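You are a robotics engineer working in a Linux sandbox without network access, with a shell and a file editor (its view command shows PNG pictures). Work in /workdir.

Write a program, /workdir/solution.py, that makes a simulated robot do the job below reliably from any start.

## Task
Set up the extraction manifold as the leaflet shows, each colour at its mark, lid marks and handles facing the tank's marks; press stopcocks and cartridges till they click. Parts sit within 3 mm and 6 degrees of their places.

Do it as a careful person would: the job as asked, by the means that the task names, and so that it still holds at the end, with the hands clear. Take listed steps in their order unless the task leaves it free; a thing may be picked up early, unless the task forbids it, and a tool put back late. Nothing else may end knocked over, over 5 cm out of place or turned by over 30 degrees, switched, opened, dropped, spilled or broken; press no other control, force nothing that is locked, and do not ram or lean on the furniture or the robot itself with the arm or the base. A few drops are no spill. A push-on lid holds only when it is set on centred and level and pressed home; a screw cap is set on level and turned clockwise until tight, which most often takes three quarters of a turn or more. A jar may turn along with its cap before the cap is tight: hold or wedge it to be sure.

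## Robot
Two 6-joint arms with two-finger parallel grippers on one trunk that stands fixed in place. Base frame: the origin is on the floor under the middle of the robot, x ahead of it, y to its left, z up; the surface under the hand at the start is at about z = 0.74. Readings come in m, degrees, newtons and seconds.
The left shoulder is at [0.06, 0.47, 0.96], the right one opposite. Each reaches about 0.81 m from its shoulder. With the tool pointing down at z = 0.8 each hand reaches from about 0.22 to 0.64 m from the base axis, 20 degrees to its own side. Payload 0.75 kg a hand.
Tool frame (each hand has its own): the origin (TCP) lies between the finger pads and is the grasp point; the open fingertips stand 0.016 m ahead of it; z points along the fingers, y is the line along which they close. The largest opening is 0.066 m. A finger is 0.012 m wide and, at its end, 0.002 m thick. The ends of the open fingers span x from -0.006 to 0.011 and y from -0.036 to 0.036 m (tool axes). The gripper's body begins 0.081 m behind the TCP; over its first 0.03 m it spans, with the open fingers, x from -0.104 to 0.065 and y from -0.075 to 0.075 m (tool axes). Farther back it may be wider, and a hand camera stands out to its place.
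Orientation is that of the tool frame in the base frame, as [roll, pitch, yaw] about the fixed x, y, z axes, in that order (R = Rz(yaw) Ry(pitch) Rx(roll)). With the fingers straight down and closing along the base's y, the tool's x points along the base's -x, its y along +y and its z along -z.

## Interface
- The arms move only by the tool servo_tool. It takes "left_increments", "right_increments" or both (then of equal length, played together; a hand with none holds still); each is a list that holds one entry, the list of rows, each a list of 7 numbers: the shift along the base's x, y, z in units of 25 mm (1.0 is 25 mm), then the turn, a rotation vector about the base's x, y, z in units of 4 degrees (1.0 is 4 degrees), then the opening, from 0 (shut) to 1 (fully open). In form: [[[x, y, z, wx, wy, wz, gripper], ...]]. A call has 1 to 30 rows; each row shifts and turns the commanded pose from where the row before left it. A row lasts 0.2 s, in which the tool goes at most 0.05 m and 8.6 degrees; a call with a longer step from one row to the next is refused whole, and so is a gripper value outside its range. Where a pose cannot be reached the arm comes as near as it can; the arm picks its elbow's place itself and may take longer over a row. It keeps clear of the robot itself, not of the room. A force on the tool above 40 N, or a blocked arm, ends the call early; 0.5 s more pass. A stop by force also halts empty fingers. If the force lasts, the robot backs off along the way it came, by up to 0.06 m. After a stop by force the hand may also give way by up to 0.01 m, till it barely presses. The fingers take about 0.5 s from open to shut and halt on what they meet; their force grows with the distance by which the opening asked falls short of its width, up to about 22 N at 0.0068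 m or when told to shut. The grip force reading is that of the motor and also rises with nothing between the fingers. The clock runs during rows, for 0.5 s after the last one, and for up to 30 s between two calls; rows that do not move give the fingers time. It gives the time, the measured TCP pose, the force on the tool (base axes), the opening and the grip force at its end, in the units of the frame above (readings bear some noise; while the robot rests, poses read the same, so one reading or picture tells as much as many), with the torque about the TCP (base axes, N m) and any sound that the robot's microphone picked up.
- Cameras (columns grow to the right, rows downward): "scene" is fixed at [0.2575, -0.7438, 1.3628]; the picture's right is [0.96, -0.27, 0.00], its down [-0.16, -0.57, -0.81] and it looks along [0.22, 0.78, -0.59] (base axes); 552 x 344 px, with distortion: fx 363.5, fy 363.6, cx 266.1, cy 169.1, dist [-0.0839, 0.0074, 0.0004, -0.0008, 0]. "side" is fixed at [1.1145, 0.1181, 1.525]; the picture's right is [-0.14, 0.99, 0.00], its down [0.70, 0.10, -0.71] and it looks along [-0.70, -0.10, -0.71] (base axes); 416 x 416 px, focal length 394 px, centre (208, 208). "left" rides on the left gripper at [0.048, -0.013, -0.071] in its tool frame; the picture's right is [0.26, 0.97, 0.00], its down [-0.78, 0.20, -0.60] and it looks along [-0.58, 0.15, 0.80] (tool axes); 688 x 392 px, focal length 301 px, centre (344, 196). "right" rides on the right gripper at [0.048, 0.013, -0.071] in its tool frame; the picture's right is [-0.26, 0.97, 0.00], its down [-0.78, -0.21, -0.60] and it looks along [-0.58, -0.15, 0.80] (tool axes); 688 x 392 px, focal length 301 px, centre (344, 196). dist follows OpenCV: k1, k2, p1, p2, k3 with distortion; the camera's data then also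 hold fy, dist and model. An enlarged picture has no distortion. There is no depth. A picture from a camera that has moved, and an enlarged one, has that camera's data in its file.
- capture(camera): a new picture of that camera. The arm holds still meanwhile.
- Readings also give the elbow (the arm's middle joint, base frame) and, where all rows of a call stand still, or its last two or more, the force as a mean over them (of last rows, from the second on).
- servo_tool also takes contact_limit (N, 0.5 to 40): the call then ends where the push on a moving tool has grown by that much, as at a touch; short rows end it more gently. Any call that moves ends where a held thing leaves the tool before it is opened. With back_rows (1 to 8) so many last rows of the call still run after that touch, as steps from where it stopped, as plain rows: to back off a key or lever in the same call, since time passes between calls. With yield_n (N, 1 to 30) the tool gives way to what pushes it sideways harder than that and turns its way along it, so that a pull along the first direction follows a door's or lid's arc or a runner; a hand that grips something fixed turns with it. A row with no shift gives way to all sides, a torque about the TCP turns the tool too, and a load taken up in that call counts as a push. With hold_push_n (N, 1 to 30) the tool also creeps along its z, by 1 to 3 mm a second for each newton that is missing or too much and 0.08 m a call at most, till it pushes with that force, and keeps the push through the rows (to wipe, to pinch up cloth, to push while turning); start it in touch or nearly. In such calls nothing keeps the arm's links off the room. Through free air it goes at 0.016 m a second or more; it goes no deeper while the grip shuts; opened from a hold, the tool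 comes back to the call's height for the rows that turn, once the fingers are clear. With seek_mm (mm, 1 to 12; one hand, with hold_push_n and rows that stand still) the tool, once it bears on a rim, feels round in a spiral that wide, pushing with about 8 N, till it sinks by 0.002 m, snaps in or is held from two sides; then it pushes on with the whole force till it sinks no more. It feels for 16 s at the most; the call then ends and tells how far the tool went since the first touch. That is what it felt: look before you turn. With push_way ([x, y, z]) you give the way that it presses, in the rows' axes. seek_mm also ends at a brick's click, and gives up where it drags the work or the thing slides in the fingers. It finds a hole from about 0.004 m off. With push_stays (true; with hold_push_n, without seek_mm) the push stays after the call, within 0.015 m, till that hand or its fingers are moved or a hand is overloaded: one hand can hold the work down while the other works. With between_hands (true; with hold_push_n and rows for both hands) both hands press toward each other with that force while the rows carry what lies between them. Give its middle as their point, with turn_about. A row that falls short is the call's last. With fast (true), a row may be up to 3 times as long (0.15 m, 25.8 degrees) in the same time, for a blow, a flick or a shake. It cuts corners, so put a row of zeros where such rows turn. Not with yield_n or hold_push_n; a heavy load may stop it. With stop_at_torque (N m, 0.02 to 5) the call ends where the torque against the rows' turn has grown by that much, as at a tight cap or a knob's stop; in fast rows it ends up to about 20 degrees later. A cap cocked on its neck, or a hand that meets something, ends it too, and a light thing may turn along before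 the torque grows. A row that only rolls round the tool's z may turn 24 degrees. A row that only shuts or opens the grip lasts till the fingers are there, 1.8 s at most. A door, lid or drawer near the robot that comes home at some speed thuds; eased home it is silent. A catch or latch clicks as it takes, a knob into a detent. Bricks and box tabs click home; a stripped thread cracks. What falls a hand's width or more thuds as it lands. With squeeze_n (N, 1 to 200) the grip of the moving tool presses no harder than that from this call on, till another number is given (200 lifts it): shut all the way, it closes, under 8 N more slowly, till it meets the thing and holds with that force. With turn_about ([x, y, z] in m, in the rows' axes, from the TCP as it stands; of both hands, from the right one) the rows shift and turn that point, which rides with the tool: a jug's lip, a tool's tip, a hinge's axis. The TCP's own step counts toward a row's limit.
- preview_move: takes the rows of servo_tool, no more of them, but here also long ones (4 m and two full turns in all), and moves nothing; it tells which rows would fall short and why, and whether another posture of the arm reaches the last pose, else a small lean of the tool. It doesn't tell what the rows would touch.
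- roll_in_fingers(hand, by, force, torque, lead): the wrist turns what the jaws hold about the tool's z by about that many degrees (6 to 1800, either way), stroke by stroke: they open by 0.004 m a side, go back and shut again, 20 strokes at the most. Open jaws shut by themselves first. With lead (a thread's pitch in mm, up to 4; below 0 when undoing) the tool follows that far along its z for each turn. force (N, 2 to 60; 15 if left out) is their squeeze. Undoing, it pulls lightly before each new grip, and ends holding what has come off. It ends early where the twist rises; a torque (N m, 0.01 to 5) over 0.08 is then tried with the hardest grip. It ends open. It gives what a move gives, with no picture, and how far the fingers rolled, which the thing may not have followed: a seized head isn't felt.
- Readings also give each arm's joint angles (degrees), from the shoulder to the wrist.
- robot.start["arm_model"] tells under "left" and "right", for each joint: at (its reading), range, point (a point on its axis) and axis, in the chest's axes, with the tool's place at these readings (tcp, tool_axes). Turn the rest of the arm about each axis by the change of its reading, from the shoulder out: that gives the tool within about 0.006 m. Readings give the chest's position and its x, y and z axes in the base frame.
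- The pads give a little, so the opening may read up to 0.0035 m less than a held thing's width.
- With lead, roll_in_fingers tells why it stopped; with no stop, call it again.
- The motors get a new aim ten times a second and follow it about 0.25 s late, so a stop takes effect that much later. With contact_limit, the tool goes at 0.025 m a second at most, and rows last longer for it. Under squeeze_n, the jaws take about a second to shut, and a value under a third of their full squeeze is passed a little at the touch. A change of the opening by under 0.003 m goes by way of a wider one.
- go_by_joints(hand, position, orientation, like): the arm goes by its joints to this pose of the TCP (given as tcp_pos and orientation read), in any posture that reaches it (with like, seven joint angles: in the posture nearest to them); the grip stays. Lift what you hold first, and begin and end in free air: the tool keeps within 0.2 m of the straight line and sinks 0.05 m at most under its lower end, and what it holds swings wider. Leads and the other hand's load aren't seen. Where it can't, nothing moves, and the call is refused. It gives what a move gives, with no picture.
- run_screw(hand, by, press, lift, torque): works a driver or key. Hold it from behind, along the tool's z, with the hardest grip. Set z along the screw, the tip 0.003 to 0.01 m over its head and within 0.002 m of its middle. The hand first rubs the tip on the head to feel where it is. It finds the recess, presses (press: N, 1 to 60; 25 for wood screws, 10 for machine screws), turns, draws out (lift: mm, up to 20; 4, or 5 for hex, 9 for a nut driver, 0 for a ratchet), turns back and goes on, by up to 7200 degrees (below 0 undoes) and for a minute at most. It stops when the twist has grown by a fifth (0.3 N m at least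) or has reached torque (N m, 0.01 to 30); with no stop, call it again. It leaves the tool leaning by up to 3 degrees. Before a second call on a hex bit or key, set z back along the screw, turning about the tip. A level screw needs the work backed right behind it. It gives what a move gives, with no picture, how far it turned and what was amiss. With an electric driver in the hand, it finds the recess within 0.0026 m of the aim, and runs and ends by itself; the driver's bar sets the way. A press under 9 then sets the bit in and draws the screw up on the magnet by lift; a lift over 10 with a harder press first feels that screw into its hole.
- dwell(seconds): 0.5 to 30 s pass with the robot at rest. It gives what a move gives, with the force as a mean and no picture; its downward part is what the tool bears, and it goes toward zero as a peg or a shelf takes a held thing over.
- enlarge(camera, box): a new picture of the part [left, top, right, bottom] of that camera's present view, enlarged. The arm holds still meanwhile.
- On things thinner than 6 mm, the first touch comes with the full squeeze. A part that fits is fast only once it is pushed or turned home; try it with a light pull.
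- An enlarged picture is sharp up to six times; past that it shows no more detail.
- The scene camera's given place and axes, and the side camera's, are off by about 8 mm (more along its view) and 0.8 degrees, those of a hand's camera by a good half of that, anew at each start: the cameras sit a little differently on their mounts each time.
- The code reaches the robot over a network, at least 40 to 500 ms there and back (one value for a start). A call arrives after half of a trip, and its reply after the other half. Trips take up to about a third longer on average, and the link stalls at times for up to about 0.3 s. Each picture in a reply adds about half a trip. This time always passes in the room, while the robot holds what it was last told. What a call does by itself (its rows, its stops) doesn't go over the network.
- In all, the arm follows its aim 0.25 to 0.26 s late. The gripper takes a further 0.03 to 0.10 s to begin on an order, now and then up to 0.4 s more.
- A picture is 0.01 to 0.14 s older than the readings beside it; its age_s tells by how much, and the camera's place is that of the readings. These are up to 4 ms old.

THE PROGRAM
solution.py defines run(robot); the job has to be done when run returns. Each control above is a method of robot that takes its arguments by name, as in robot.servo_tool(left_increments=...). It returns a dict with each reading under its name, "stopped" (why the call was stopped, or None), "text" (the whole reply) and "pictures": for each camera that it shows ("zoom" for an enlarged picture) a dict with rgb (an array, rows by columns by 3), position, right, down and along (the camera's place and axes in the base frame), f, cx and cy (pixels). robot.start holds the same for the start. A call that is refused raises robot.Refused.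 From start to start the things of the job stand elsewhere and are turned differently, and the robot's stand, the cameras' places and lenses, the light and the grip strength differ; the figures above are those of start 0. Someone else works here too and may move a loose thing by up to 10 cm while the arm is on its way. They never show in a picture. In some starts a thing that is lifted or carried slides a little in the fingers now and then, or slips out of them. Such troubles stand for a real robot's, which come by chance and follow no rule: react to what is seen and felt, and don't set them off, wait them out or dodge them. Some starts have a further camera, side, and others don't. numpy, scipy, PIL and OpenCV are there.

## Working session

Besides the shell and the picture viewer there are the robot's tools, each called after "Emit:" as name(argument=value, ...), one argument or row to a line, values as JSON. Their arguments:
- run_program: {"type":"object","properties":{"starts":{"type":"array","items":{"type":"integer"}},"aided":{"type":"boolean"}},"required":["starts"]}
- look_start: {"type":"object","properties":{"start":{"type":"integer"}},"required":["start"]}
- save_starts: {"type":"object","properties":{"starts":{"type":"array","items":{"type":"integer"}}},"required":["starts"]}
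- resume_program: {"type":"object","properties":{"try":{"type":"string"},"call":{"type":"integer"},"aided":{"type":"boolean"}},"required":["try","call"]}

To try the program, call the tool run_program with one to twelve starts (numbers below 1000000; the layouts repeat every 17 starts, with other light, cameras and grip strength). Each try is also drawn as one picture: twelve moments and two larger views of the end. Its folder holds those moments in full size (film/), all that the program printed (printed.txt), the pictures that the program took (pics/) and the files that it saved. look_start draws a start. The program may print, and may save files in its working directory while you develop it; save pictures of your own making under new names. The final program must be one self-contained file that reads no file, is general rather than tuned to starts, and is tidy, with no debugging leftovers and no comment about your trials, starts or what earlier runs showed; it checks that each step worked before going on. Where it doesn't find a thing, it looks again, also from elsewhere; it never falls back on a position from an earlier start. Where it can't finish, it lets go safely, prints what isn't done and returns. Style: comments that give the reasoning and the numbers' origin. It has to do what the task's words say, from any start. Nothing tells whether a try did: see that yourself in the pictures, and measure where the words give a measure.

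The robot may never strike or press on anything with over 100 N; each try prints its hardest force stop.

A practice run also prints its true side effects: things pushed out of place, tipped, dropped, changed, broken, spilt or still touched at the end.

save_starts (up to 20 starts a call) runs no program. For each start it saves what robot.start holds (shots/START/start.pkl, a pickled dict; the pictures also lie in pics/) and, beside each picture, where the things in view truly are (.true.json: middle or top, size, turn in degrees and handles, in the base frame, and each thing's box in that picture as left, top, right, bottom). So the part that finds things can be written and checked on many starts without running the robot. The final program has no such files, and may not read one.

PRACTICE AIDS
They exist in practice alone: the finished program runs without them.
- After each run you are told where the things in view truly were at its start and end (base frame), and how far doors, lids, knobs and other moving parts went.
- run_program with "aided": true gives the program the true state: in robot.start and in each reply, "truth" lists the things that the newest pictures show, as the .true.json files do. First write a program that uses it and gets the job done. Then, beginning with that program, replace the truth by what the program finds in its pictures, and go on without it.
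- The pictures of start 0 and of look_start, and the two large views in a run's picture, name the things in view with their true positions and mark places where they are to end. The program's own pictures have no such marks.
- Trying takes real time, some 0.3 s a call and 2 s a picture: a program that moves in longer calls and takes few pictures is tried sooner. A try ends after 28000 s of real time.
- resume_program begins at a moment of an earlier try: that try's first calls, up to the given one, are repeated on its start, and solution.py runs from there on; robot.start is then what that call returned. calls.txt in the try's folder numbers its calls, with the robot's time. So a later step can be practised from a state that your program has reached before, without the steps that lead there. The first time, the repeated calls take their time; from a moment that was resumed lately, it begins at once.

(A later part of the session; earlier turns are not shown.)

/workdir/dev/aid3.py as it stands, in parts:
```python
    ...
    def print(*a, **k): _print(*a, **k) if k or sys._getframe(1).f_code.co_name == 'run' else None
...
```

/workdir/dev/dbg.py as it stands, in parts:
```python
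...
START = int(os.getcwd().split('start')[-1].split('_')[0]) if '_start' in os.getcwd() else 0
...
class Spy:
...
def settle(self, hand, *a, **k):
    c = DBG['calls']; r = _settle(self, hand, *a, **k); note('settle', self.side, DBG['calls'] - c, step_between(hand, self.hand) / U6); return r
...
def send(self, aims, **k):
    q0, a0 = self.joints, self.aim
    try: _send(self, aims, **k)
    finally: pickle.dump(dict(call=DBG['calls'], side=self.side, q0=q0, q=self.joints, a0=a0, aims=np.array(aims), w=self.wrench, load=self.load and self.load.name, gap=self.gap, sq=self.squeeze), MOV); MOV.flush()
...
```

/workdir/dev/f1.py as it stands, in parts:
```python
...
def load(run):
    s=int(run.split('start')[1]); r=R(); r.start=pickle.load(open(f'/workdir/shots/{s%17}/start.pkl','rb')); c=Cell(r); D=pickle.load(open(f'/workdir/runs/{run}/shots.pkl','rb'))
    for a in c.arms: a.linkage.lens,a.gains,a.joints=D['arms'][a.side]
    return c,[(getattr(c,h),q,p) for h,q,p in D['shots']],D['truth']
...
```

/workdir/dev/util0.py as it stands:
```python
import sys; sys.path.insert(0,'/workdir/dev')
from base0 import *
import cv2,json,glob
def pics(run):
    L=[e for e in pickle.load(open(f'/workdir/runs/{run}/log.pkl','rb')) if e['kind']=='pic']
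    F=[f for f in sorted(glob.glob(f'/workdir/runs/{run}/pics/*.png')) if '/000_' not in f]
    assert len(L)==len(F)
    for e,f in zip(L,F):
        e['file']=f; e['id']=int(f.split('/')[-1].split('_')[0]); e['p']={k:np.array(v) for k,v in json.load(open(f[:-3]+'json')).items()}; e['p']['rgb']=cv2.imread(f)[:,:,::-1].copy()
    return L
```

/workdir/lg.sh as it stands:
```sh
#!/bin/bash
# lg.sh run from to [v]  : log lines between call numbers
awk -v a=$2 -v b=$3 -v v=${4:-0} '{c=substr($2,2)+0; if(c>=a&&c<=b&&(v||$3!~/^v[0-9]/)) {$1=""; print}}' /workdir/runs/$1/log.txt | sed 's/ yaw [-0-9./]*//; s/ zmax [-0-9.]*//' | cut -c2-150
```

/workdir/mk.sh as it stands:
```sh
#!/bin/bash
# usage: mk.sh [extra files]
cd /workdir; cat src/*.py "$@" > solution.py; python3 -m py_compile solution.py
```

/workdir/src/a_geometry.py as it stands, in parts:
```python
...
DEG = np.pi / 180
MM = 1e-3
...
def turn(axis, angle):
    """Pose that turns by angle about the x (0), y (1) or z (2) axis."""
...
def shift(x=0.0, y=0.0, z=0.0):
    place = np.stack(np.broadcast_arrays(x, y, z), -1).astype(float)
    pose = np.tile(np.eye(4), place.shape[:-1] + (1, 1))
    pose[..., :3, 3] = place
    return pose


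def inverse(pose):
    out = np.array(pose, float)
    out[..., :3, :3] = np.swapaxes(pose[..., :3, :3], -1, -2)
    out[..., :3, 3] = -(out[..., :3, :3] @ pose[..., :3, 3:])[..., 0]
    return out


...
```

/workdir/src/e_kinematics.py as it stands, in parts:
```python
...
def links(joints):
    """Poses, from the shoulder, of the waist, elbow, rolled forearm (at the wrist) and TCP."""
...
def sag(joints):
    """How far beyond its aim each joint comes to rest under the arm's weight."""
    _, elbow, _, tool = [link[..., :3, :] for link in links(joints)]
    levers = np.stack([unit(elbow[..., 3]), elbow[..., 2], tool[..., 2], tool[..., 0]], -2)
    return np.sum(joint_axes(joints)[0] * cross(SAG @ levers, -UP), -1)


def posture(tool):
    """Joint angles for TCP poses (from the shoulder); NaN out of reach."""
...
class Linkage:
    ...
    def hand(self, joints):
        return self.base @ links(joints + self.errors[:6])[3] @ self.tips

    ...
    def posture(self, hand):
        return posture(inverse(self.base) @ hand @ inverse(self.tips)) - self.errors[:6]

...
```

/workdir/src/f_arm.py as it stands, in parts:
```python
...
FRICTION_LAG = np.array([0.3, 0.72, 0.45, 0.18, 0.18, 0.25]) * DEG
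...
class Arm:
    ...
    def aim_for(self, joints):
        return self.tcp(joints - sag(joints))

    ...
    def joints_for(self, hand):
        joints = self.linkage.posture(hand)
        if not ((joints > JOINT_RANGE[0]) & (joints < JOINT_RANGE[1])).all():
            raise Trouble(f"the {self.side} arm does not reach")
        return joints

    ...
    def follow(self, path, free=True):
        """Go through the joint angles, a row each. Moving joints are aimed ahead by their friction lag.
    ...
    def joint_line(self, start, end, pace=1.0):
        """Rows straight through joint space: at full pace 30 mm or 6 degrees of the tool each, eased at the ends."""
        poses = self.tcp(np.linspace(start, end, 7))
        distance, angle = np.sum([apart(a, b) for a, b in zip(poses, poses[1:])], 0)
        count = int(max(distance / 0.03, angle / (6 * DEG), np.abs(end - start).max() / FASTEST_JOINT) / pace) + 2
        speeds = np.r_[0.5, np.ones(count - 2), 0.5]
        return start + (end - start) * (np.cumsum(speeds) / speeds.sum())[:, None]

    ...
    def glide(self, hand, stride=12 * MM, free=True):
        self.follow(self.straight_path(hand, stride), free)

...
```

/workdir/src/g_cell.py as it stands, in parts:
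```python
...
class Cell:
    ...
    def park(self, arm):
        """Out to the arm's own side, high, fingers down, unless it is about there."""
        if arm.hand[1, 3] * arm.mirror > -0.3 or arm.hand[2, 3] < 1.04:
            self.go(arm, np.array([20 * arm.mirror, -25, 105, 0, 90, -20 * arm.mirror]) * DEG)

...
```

```bash
cd /workdir; cat runs/017_start*/log.txt | awk '$3=="settle"{n[$5]++} END{for(k in n) print k,n[k]}' | sort -n | tr '\n' ';'; echo; ./lg.sh 017_start9 671 708 | grep settle; cd dev; python3 - <<'E'
from v1 import *
def moves(run):
    f=open(f'/workdir/runs/{run}/moves.pkl','rb'); out=[]
    while True:
        try: out.append(pickle.load(f))
        except Exception: return out
M=moves('017_start9')
for m in M:
    if 675<m['call']<=697:
        sh=shift(.06,-.47,.96); A=posture(inverse(sh)@m['aims']); tgt=A[-1]+sag(A[-1])
        print(m['call'],len(A),'want',(tgt-m['q0'])/DEG,'miss',(m['q']-tgt)/DEG, (links(m['q'])[3][:3,3]-links(tgt)[3][:3,3])/MM)
E
```

```text
0 73;1 209;2 201;3 146;4 64;5 54;6 118;
c673 settle right 2 [0.4 1. 1.1 -0.1 -0.1 0.3]
c681 settle right 6 [0.4 -1.1 -1.9 -0.3 -0.1 -0.1]
c688 settle right 6 [1.3 -0.7 1.7 -0. -0.1 -0.2]
c695 settle right 6 [-0.1 -0.1 -0.2 0.1 0.2 -0. ]
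c699 settle right 3 [0.4 -0.7 -1.5 -0.2 -0.1 0.1]
c704 settle right 3 [0.2 0. -1.8 -0.1 0.2 -0.1]
c706 settle right 1 [0.1 0.6 0.2 0.4 0.1 -0.1]
676 4 want [ 0.46 -0.86  1.89 -2.15 -2.1   3.13] miss [ 0.2   0.22  0.19 -1.24 -0.65  1.19] [-0.01  0.11 -3.94]
677 4 want [-0.2  -0.22 -0.19  1.24  0.65 -1.19] miss [ 0.13  0.23 -0.6   0.49  0.27 -0.18] [-1.21  2.61  1.66]
678 4 want [-0.13 -0.23  0.6  -0.49 -0.27  0.18] miss [ 0.03 -0.07  0.55 -0.06 -0.08  0.19] [-1.1  -0.99 -3.34]
679 4 want [-0.03  0.07 -0.55  0.06  0.08 -0.19] miss [-0.01 -0.07  0.1  -0.99  0.24  0.35] [-0.11 -1.09 -1.24]
680 4 want [ 0.01  0.07 -0.1   0.99 -0.24 -0.35] miss [-0.02 -0.01 -0.38  0.41 -0.13 -0.23] [1.   1.01 3.76]
681 4 want [ 0.02  0.01  0.38 -0.41  0.13  0.23] miss [-0.02  0.02  0.21 -0.42 -0.11  0.2 ] [ 0.39 -0.99 -1.94]
682 5 want [ 0.03  0.67  0.43  2.6  -0.9  -2.54] miss [-0.   -0.26 -0.19  0.34 -0.23 -0.3 ] [1.   0.78 5.64]
683 4 want [-0.   -0.42 -0.44 -2.52  1.25  2.64] miss [ 0.01  0.37 -0.14  0.25 -0.19 -0.22] [ 0.39  0.41 -3.04]
684 4 want [-0.01 -0.37  0.14 -0.25  0.19  0.22] miss [-0.03 -0.08  0.46  0.97  0.   -0.94] [-1.1  -0.49 -1.94]
685 4 want [ 0.03  0.08 -0.46 -0.97 -0.    0.94] miss [-0.05 -0.09 -0.04  0.49 -0.02 -0.41] [0.4  0.11 1.86]
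686 4 want [ 0.05  0.09  0.04 -0.49  0.02  0.41] miss [-0.02 -0.13  0.07 -0.5  -0.31  0.41] [ 1.3  -0.69  1.36]
687 4 want [ 0.02  0.13 -0.07  0.5   0.31 -0.41] miss [-0.01 -0.14 -0.04  0.05 -0.38 -0.07] [1.2  0.11 2.96]
688 4 want [ 0.01  0.14  0.04 -0.05  0.38  0.07] miss [-0.05 -0.1  -0.07 -0.62 -0.05  0.6 ] [ 1.2  -0.69  1.56]
689 6 want [ 0.06  0.57  1.15  3.16 -1.13 -3.32] miss [ 0.03 -0.33 -0.37 -0.72  0.33  0.59] [0.1  0.74 5.95]
690 4 want [-0.04 -0.13 -0.7  -1.82  0.85  2.12] miss [-0.05  0.14  0.    0.22  0.23 -0.48] [-0.3  -0.29 -2.14]
691 4 want [ 0.05 -0.14 -0.   -0.22 -0.23  0.48] miss [-0.09  0.15 -0.08  0.13  0.15 -0.07] [ 0.5  -0.49 -1.44]
692 4 want [ 0.09 -0.15  0.08 -0.13 -0.15  0.07] miss [-0.04 -0.05  0.38  0.69 -0.16 -0.63] [-0.3  -0.59 -1.54]
693 4 want [ 0.04  0.05 -0.38 -0.69  0.16  0.63] miss [-0.04 -0.02  0.28 -0.72  0.02  0.53] [ 0.2  -1.49 -2.64]
694 4 want [ 0.04  0.02 -0.28  0.72 -0.02 -0.53] miss [-0.05 -0.06 -0.69  0.54  0.29 -0.49] [0.8  1.51 6.16]
695 4 want [ 0.05  0.06  0.69 -0.54 -0.29  0.49] miss [-0.04  0.03 -0.02  0.21  0.1  -0.01] [-0.   -0.09 -0.24]
696 5 want [ 0.03  0.44  1.08  2.35 -1.27 -2.74] miss [ 0.01 -0.39  0.1  -0.17 -0.37  0.16] [ 1.02 -0.15  4.75]
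697 4 want [ 0.   -0.15 -1.23 -2.6   1.64  2.81] miss [ 0.07  0.08  0.04 -1.58  0.19  1.28] [-0.41 -0.81 -2.95]
```

```bash
cd /workdir/dev; cat >> v1.py <<'E'

def moves(run):
    f=open(f'/workdir/runs/{run}/moves.pkl','rb'); out=[]
    while True:
        try: out.append(pickle.load(f))
        except Exception: return out
E
python3 - <<'E'
from v1 import *
for r,c in (('017_start9',680),('017_start7',790),('017_start5',850)):
    m=[m for m in moves(r) if m['call']>=c][0]; print(m['side'],m['load'],m['q']/DEG)
E
cat > x2.py <<'E'
def run(robot):
    robot = Spy(robot); cell = Cell(robot); arm = cell.right; rng = np.random.default_rng(START); out = []
    cell.left.glide(shift(0, .1, .1) @ cell.left.hand); cell.park(cell.left); arm.glide(shift(z=.08) @ arm.hand)
    H = shift(.52, .1, 1.0) @ turn(2, 50 * DEG) @ turn(1, (180 - (60 if START % 2 else 25)) * DEG)
    q0 = arm.joints_for(H); arm.follow(arm.joint_line(arm.joints, q0)); arm.settle(H)
    def dither(q, amps, hold):
        sg = np.array([1, 1, -1, 1, -1, -1])
        arm.send(arm.aim_for(np.array([q + FRICTION_LAG * sg * a * (-1) ** k for k, a in enumerate(amps) for _ in range(hold)] + [q])))
    V = dict(A=lambda q: arm.follow([q], free=False), B=lambda q: dither(q, np.linspace(2.5, .6, 12), 1), C=lambda q: dither(q, np.linspace(1.5, .5, 8), 2), D=lambda q: dither(q, np.linspace(3.5, .6, 24), 1))
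    for name in ('AB', 'C', 'D', '')[START // 2]:
        for k in range(16):
            q = arm.joints_for(shift(*rng.uniform(-3, 3, 3) * MM) @ H); a = arm.joints; V[name](q)
            out.append((name, a, q, arm.joints, arm.hand[:3, 3] - arm.linkage.hand(q)[:3, 3]))
    if START // 2 == 3:
        for amp in (1, 1.4, 1.8, 2.2, 2.6, 3, 4):
            for sg in (1, 1, 1, -1, -1, -1, 1, -1):
                a = arm.joints; arm.send(arm.aim_for(np.array([a + sg * amp * FRICTION_LAG, a]))); out.append(('E', a, sg * amp, arm.joints, 0))
    pickle.dump((q0, out), open('x.pkl', 'wb'))
E
cd ..; ./mk.sh dev/dbg.py dev/x2.py
```

```text
right red cartridge [ 47.94  52.56  50.74  39.82  20.85 -43.33]
right None [14.12 57.99 43.15  0.43 78.08 88.23]
left red stopcock [ -20.46   44.76   60.82  -49.9    55.73 -105.25]
```

Emit:
run_program(
  starts=[0,1,3,5,6,7],
  aided=true,
)

```text
start 0: the program crashed; ended at 11 s after 3 calls; force stops 0; side effects: none; picture: runs/018_start0/film.png
truly, at the start (base frame, m): glass manifold tank middle [0.476, 0.067, 0.795], turned 8.0 degrees; white tube rack middle [0.509, 0.307, 0.793], turned -89.0 degrees; manifold lid middle [0.607, 0.3, 0.768], turned -90.0 degrees; red collection tube middle [0.45, 0.274, 0.789], turned -90.0 degrees; yellow collection tube middle [0.45, 0.378, 0.789], turned -90.0 degrees; green collection tube middle [0.45, 0.222, 0.789], turned -90.0 degrees; blue collection tube middle [0.45, 0.326, 0.789], turned -90.0 degrees; red stopcock middle [0.699, -0.186, 0.75], turned 176.0 degrees; red extraction cartridge middle [0.529, -0.051, 0.749], turned -178.0 degrees; yellow stopcock middle [0.381, -0.149, 0.75], turned -25.0 degrees; yellow extraction cartridge middle [0.485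, -0.075, 0.749], turned -47.0 degrees; green stopcock middle [0.692, -0.292, 0.75], turned 136.0 degrees; green extraction cartridge middle [0.684, -0.257, 0.749], turned -88.0 degrees; blue stopcock middle [0.43, -0.364, 0.75], turned 57.0 degrees; blue extraction cartridge middle [0.62, -0.134, 0.749], turned -179.0 degrees; manifold tube board middle [0.525, 0.3, 0.756], turned -90.0 degrees
truly, at the end (base frame, m): glass manifold tank middle [0.476, 0.067, 0.795], turned 8.0 degrees; white tube rack middle [0.509, 0.307, 0.793], turned -89.0 degrees; manifold lid middle [0.607, 0.3, 0.768], turned -90.0 degrees; red collection tube middle [0.45, 0.274, 0.789], turned -90.0 degrees; yellow collection tube middle [0.45, 0.378, 0.789], turned -90.0 degrees; green collection tube middle [0.45, 0.222, 0.789], turned -90.0 degrees; blue collection tube middle [0.45, 0.326, 0.789], turned -90.0 degrees; red stopcock middle [0.699, -0.186, 0.75], turned 176.0 degrees; red extraction cartridge middle [0.529, -0.051, 0.749], turned -178.0 degrees; yellow stopcock middle [0.381, -0.149, 0.75], turned -25.0 degrees; yellow extraction cartridge middle [0.485, -0.075, 0.749], turned -47.0 degrees; green stopcock middle [0.692, -0.292, 0.75], turned 136.0 degrees; green extraction cartridge middle [0.684, -0.257, 0.749], turned -88.0 degrees; blue stopcock middle [0.43, -0.364, 0.75], turned 57.0 degrees; blue extraction cartridge middle [0.62, -0.134, 0.749], turned -179.0 degrees; manifold tube board middle [0.525, 0.3, 0.756], turned -90.0 degrees
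Traceback (most recent call last):
  File "solution.py", line 2251, in run
    q0 = arm.joints_for(H); arm.follow(arm.joint_line(arm.joints, q0)); arm.settle(H)
  File "solution.py", line 838, in joints_for
    raise Trouble(f"the {self.side} arm does not reach")
<run_path>.Trouble: the right arm does not reach

start 1: the program ran to its end; ended at 101 s after 40 calls; force stops 0; side effects: none; picture: runs/018_start1/film.png
truly, at the start (base frame, m): glass manifold tank middle [0.475, -0.016, 0.795], turned -77.0 degrees; white tube rack middle [0.425, 0.3, 0.793], turned -90.0 degrees; manifold lid middle [0.507, 0.3, 0.768], turned -90.0 degrees; red collection tube middle [0.35, 0.274, 0.789], turned -90.0 degrees; yellow collection tube middle [0.35, 0.378, 0.789], turned -90.0 degrees; green collection tube middle [0.35, 0.222, 0.789], turned -90.0 degrees; blue collection tube middle [0.35, 0.326, 0.789], turned -90.0 degrees; red stopcock middle [0.298, -0.365, 0.75], turned -105.0 degrees; red extraction cartridge middle [0.55, -0.309, 0.749], turned 164.0 degrees; yellow stopcock middle [0.612, -0.103, 0.75], turned 145.0 degrees; yellow extraction cartridge middle [0.496, -0.404, 0.756], turned -162.0 degrees; green stopcock middle [0.454, -0.275, 0.757], turned 96.0 degrees; green extraction cartridge middle [0.319, -0.084, 0.749], turned 146.0 degrees; blue stopcock middle [0.259, -0.334, 0.75], turned -126.0 degrees; blue extraction cartridge middle [0.339, 0.013, 0.749], turned -162.0 degrees; manifold tube board middle [0.425, 0.3, 0.756], turned -90.0 degrees
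truly, at the end (base frame, m): glass manifold tank middle [0.475, -0.016, 0.795], turned -77.0 degrees; white tube rack middle [0.425, 0.3, 0.793], turned -90.0 degrees; manifold lid middle [0.507, 0.3, 0.768], turned -90.0 degrees; red collection tube middle [0.35, 0.274, 0.789], turned -90.0 degrees; yellow collection tube middle [0.35, 0.378, 0.789], turned -90.0 degrees; green collection tube middle [0.35, 0.222, 0.789], turned -90.0 degrees; blue collection tube middle [0.35, 0.326, 0.789], turned -90.0 degrees; red stopcock middle [0.298, -0.365, 0.75], turned -105.0 degrees; red extraction cartridge middle [0.55, -0.309, 0.749], turned 164.0 degrees; yellow stopcock middle [0.612, -0.103, 0.75], turned 145.0 degrees; yellow extraction cartridge middle [0.496, -0.404, 0.756], turned -162.0 degrees; green stopcock middle [0.454, -0.275, 0.757], turned 96.0 degrees; green extraction cartridge middle [0.319, -0.084, 0.749], turned 146.0 degrees; blue stopcock middle [0.259, -0.334, 0.75], turned -126.0 degrees; blue extraction cartridge middle [0.339, 0.013, 0.749], turned -162.0 degrees; extraction manifold leaflet middle [0.742, -0.016, 0.873], turned -88.0 degrees

start 3: the program ran to its end; ended at 87 s after 21 calls; force stops 0; side effects: none; picture: runs/018_start3/film.png
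truly, at the start (base frame, m): glass manifold tank middle [0.57, -0.05, 0.795], turned -90.0 degrees; white tube rack middle [0.449, 0.02, 0.789], turned -79.0 degrees; manifold lid middle [0.607, 0.25, 0.768], turned -90.0 degrees; red collection tube middle [0.45, 0.224, 0.789], turned -90.0 degrees; yellow collection tube middle [0.45, 0.328, 0.789], turned -90.0 degrees; green collection tube middle [0.45, 0.172, 0.789], turned -90.0 degrees; blue collection tube middle [0.45, 0.276, 0.789], turned -90.0 degrees; red stopcock middle [0.52, -0.48, 0.75], turned -11.0 degrees; red extraction cartridge middle [0.69, -0.156, 0.749], turned -166.0 degrees; yellow stopcock middle [0.568, -0.507, 0.75], turned -51.0 degrees; yellow extraction cartridge middle [0.407, -0.305, 0.749], turned -133.0 degrees; green stopcock middle [0.639, -0.453, 0.75], turned -90.0 degrees; green extraction cartridge middle [0.606, -0.249, 0.756], turned 27.0 degrees; blue stopcock middle [0.628, -0.388, 0.747], turned 138.0 degrees; blue extraction cartridge middle [0.426, -0.438, 0.749], turned -169.0 degrees; manifold tube board middle [0.525, 0.25, 0.756], turned -90.0 degrees
truly, at the end (base frame, m): glass manifold tank middle [0.57, -0.05, 0.795], turned -90.0 degrees; white tube rack middle [0.449, 0.02, 0.789], turned -79.0 degrees; manifold lid middle [0.607, 0.25, 0.768], turned -90.0 degrees; red collection tube middle [0.45, 0.224, 0.789], turned -90.0 degrees; yellow collection tube middle [0.45, 0.328, 0.789], turned -90.0 degrees; green collection tube middle [0.45, 0.172, 0.789], turned -90.0 degrees; blue collection tube middle [0.45, 0.276, 0.789], turned -90.0 degrees; red stopcock middle [0.52, -0.48, 0.75], turned -11.0 degrees; red extraction cartridge middle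 [0.69, -0.156, 0.749], turned -166.0 degrees; yellow stopcock middle [0.568, -0.507, 0.75], turned -51.0 degrees; yellow extraction cartridge middle [0.407, -0.305, 0.749], turned -133.0 degrees; green stopcock middle [0.639, -0.453, 0.75], turned -90.0 degrees; green extraction cartridge middle [0.606, -0.249, 0.756], turned 27.0 degrees; blue stopcock middle [0.628, -0.388, 0.747], turned 138.0 degrees; blue extraction cartridge middle [0.426, -0.438, 0.749], turned -169.0 degrees; manifold tube board middle [0.525, 0.25, 0.756], turned -90.0 degrees

start 5: the program ran to its end; ended at 109 s after 21 calls; force stops 0; side effects: none; picture: runs/018_start5/film.png
truly, at the start (base frame, m): glass manifold tank middle [0.586, 0.041, 0.795], turned -97.0 degrees; white tube rack middle [0.525, 0.35, 0.793], turned -90.0 degrees; manifold lid middle [0.607, 0.35, 0.768], turned -90.0 degrees; red collection tube middle [0.45, 0.324, 0.789], turned -90.0 degrees; yellow collection tube middle [0.45, 0.428, 0.789], turned -90.0 degrees; green collection tube middle [0.45, 0.272, 0.789], turned -90.0 degrees; blue collection tube middle [0.45, 0.376, 0.789], turned -90.0 degrees; red stopcock middle [0.623, -0.385, 0.75], turned -129.0 degrees; red extraction cartridge middle [0.644, -0.291, 0.749], turned 96.0 degrees; yellow stopcock middle [0.62, -0.223, 0.751], turned -59.0 degrees; yellow extraction cartridge middle [0.628, -0.144, 0.749], turned 43.0 degrees; green stopcock middle [0.408, -0.043, 0.75], turned -161.0 degrees; green extraction cartridge middle [0.631, -0.329, 0.752], turned -118.0 degrees; blue stopcock middle [0.363, -0.328, 0.75], turned -39.0 degrees; blue extraction cartridge middle [0.455, -0.104, 0.749], turned -64.0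 degrees; manifold cartridge board middle [0.521, -0.258, 0.759], turned -90.0 degrees
truly, at the end (base frame, m): glass manifold tank middle [0.586, 0.041, 0.795], turned -97.0 degrees; white tube rack middle [0.525, 0.35, 0.793], turned -90.0 degrees; manifold lid middle [0.607, 0.35, 0.768], turned -90.0 degrees; red collection tube middle [0.45, 0.324, 0.789], turned -90.0 degrees; yellow collection tube middle [0.45, 0.428, 0.789], turned -90.0 degrees; green collection tube middle [0.45, 0.272, 0.789], turned -90.0 degrees; blue collection tube middle [0.45, 0.376, 0.789], turned -90.0 degrees; red stopcock middle [0.623, -0.385, 0.75], turned -129.0 degrees; red extraction cartridge middle [0.644, -0.291, 0.749], turned 96.0 degrees; yellow stopcock middle [0.62, -0.223, 0.751], turned -59.0 degrees; yellow extraction cartridge middle [0.628, -0.144, 0.749], turned 43.0 degrees; green stopcock middle [0.408, -0.043, 0.75], turned -161.0 degrees; green extraction cartridge middle [0.631, -0.329, 0.752], turned -118.0 degrees; blue stopcock middle [0.363, -0.328, 0.75], turned -39.0 degrees; blue extraction cartridge middle [0.455, -0.104, 0.749], turned -64.0 degrees; manifold tube board middle [0.525, 0.35, 0.756], turned -90.0 degrees

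start 6: the program crashed; ended at 10 s after 3 calls; force stops 0; side effects: none; picture: runs/018_start6/film.png
truly, at the start (base frame, m): glass manifold tank middle [0.436, 0.009, 0.795], turned -13.0 degrees; white tube rack middle [0.425, 0.3, 0.793], turned -90.0 degrees; manifold lid middle [0.507, 0.3, 0.768], turned -90.0 degrees; red collection tube middle [0.35, 0.274, 0.789], turned -90.0 degrees; yellow collection tube middle [0.35, 0.378, 0.789], turned -90.0 degrees; green collection tube middle [0.35, 0.222, 0.789], turned -90.0 degrees; blue collection tube middle [0.35, 0.326, 0.789], turned -90.0 degrees; red stopcock middle [0.303, -0.198, 0.75], turned 0.0 degrees; red extraction cartridge middle [0.529, -0.335, 0.749], turned -13.0 degrees; yellow stopcock middle [0.296, -0.401, 0.75], turned -113.0 degrees; yellow extraction cartridge middle [0.357, -0.154, 0.749], turned 21.0 degrees; green stopcock middle [0.53, -0.094, 0.75], turned -158.0 degrees; green extraction cartridge middle [0.596, -0.145, 0.749], turned -4.0 degrees; blue stopcock middle [0.546, -0.203, 0.75], turned 110.0 degrees; blue extraction cartridge middle [0.484, -0.458, 0.749], turned -20.0 degrees; manifold tube board middle [0.425, 0.3, 0.756], turned -90.0 degrees
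truly, at the end (base frame, m): glass manifold tank middle [0.436, 0.009, 0.795], turned -13.0 degrees; white tube rack middle [0.425, 0.3, 0.793], turned -90.0 degrees; manifold lid middle [0.507, 0.3, 0.768], turned -90.0 degrees; red collection tube middle [0.35, 0.274, 0.789], turned -90.0 degrees; yellow collection tube middle [0.35, 0.378, 0.789], turned -90.0 degrees; green collection tube middle [0.35, 0.222, 0.789], turned -90.0 degrees; blue collection tube middle [0.35, 0.326, 0.789], turned -90.0 degrees; red stopcock middle [0.303, -0.198, 0.75], turned 0.0 degrees; red extraction cartridge middle [0.529, -0.335, 0.749], turned -13.0 degrees; yellow stopcock middle [0.296, -0.401, 0.75], turned -113.0 degrees; yellow extraction cartridge middle [0.357, -0.154, 0.749], turned 21.0 degrees; green stopcock middle [0.53, -0.094, 0.75], turned -158.0 degrees; green extraction cartridge middle [0.596, -0.145, 0.749], turned -4.0 degrees; blue stopcock middle [0.546, -0.203, 0.75], turned 110.0 degrees; blue extraction cartridge middle [0.484, -0.458, 0.749], turned -20.0 degrees; manifold tube board middle [0.425, 0.3, 0.756], turned -90.0 degrees
Traceback (most recent call last):
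  File "solution.py", line 2251, in run
    q0 = arm.joints_for(H); arm.follow(arm.joint_line(arm.joints, q0)); arm.settle(H)
  File "solution.py", line 838, in joints_for
    raise Trouble(f"the {self.side} arm does not reach")
<run_path>.Trouble: the right arm does not reach

start 7: the program ran to its end; ended at 75 s after 61 calls; force stops 0; side effects: none; picture: runs/018_start7/film.png
truly, at the start (base frame, m): glass manifold tank middle [0.411, -0.06, 0.795], turned -88.0 degrees; white tube rack middle [0.445, 0.311, 0.793], turned -91.0 degrees; manifold lid middle [0.557, 0.25, 0.768], turned -90.0 degrees; red collection tube middle [0.4, 0.224, 0.789], turned -90.0 degrees; yellow collection tube middle [0.4, 0.328, 0.789], turned -90.0 degrees; green collection tube middle [0.4, 0.172, 0.789], turned -90.0 degrees; blue collection tube middle [0.4, 0.276, 0.789], turned -90.0 degrees; red stopcock middle [0.342, -0.322, 0.75], turned 109.0 degrees; red extraction cartridge middle [0.641, -0.366, 0.749], turned -155.0 degrees; yellow stopcock middle [0.47, -0.22, 0.75], turned -105.0 degrees; yellow extraction cartridge middle [0.308, -0.238, 0.749], turned 126.0 degrees; green stopcock middle [0.534, -0.257, 0.75], turned -8.0 degrees; green extraction cartridge middle [0.342, -0.45, 0.749], turned -61.0 degrees; blue stopcock middle [0.517, -0.033, 0.75], turned 47.0 degrees; blue extraction cartridge middle [0.37, -0.293, 0.749], turned -6.0 degrees; manifold cartridge board middle [0.492, -0.4, 0.759], turned -87.0 degrees
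truly, at the end (base frame, m): glass manifold tank middle [0.411, -0.06, 0.795], turned -88.0 degrees; white tube rack middle [0.445, 0.311, 0.793], turned -91.0 degrees; manifold lid middle [0.557, 0.25, 0.768], turned -90.0 degrees; red collection tube middle [0.4, 0.224, 0.789], turned -90.0 degrees; yellow collection tube middle [0.4, 0.328, 0.789], turned -90.0 degrees; green collection tube middle [0.4, 0.172, 0.789], turned -90.0 degrees; blue collection tube middle [0.4, 0.276, 0.789], turned -90.0 degrees; red stopcock middle [0.342, -0.322, 0.75], turned 109.0 degrees; red extraction cartridge middle [0.641, -0.366, 0.749], turned -155.0 degrees; yellow stopcock middle [0.47, -0.22, 0.75], turned -105.0 degrees; yellow extraction cartridge middle [0.308, -0.238, 0.749], turned 126.0 degrees; green stopcock middle [0.534, -0.257, 0.75], turned -8.0 degrees; green extraction cartridge middle [0.342, -0.45, 0.749], turned -61.0 degrees; blue stopcock middle [0.517, -0.033, 0.75], turned 47.0 degrees; blue extraction cartridge middle [0.37, -0.293, 0.749], turned -6.0 degrees; extraction manifold leaflet middle [0.78, -0.078, 0.873], turned -90.0 degrees
```

```bash
cd /workdir/dev; python3 - <<'E'
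from v1 import *
for s in (0,1,3,5,6,7):
    q0,out=pickle.load(open(f'/workdir/runs/018_start{s}/x.pkl','rb')); print(s,(q0/DEG).round())
    for n in 'ABCD':
        R=[o for o in out if o[0]==n]
        if R:
            e=np.array([o[4] for o in R])/MM; j=np.array([o[3]-o[2] for o in R])/DEG; print(' ',n,'mean',e.mean(0),'std',e.std(0),'dstd',np.diff(e,axis=0).std(0)/1.41,'j',j.std(0))
    R=[o for o in out if o[0]=='E']
    for k in range(0,len(R),8):
        d=np.array([(o[3]-o[1])*np.sign(o[2]) for o in R[k:k+8]])/DEG; print('  amp',R[k][2],d.mean(0),d.std(0))
E
```

```text
Traceback (most recent call last):
  File "<stdin>", line 3, in <module>
FileNotFoundError: [Errno 2] No such file or directory: '/workdir/runs/018_start0/x.pkl'
```

```bash
cd /workdir; ls; wc -l src/*.py; ls dev; ls runs | tail -30
```

```text
__pycache__
dev
lg.sh
mk.sh
mont.py
pics
runs
shots
solution.py
src
start0
tab.py
tr.py
    95 src/a_geometry.py
   142 src/b_shapes.py
   131 src/c_models.py
   236 src/d_vision.py
   135 src/e_kinematics.py
   184 src/f_arm.py
   190 src/g_cell.py
   273 src/h_find.py
   288 src/i_plan.py
   111 src/j_parts.py
   356 src/k_steps.py
  2141 total
a1.py
aid1.py
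aid2.py
aid3.py
base0.py
cal10.pkl
cal11.pkl
cal12.pkl
cal13.pkl
cal15.pkl
cal16.pkl
cal2.pkl
cal3.pkl
cal4.pkl
cal5.pkl
cal7.pkl
cal8.pkl
dbg.py
e1.py
e2.py
e3.py
e4.py
ed.py
f1.py
f2.py
f3.py
g1.py
g2.py
g3.py
g4.py
g5.py
g6.py
g7.py
g8.py
h1.py
h2.py
m1.py
m2.py
m3.py
m4.py
models0.py
p1.py
p2.py
p3.py
p4.py
parts.py
t.py
truth.pkl
util0.py
v0.py
v1.py
x1.py
x2.py
009_start8
010_start16
011_start16
012_start16
013_start1
014_start0
014_start14
014_start15
014_start2
014_start3
014_start9
015_start1
015_start10
016_start1
017_start0
017_start11
017_start13
017_start16
017_start4
017_start5
017_start6
017_start7
017_start8
017_start9
018_start0
018_start1
018_start3
018_start5
018_start6
018_start7
```

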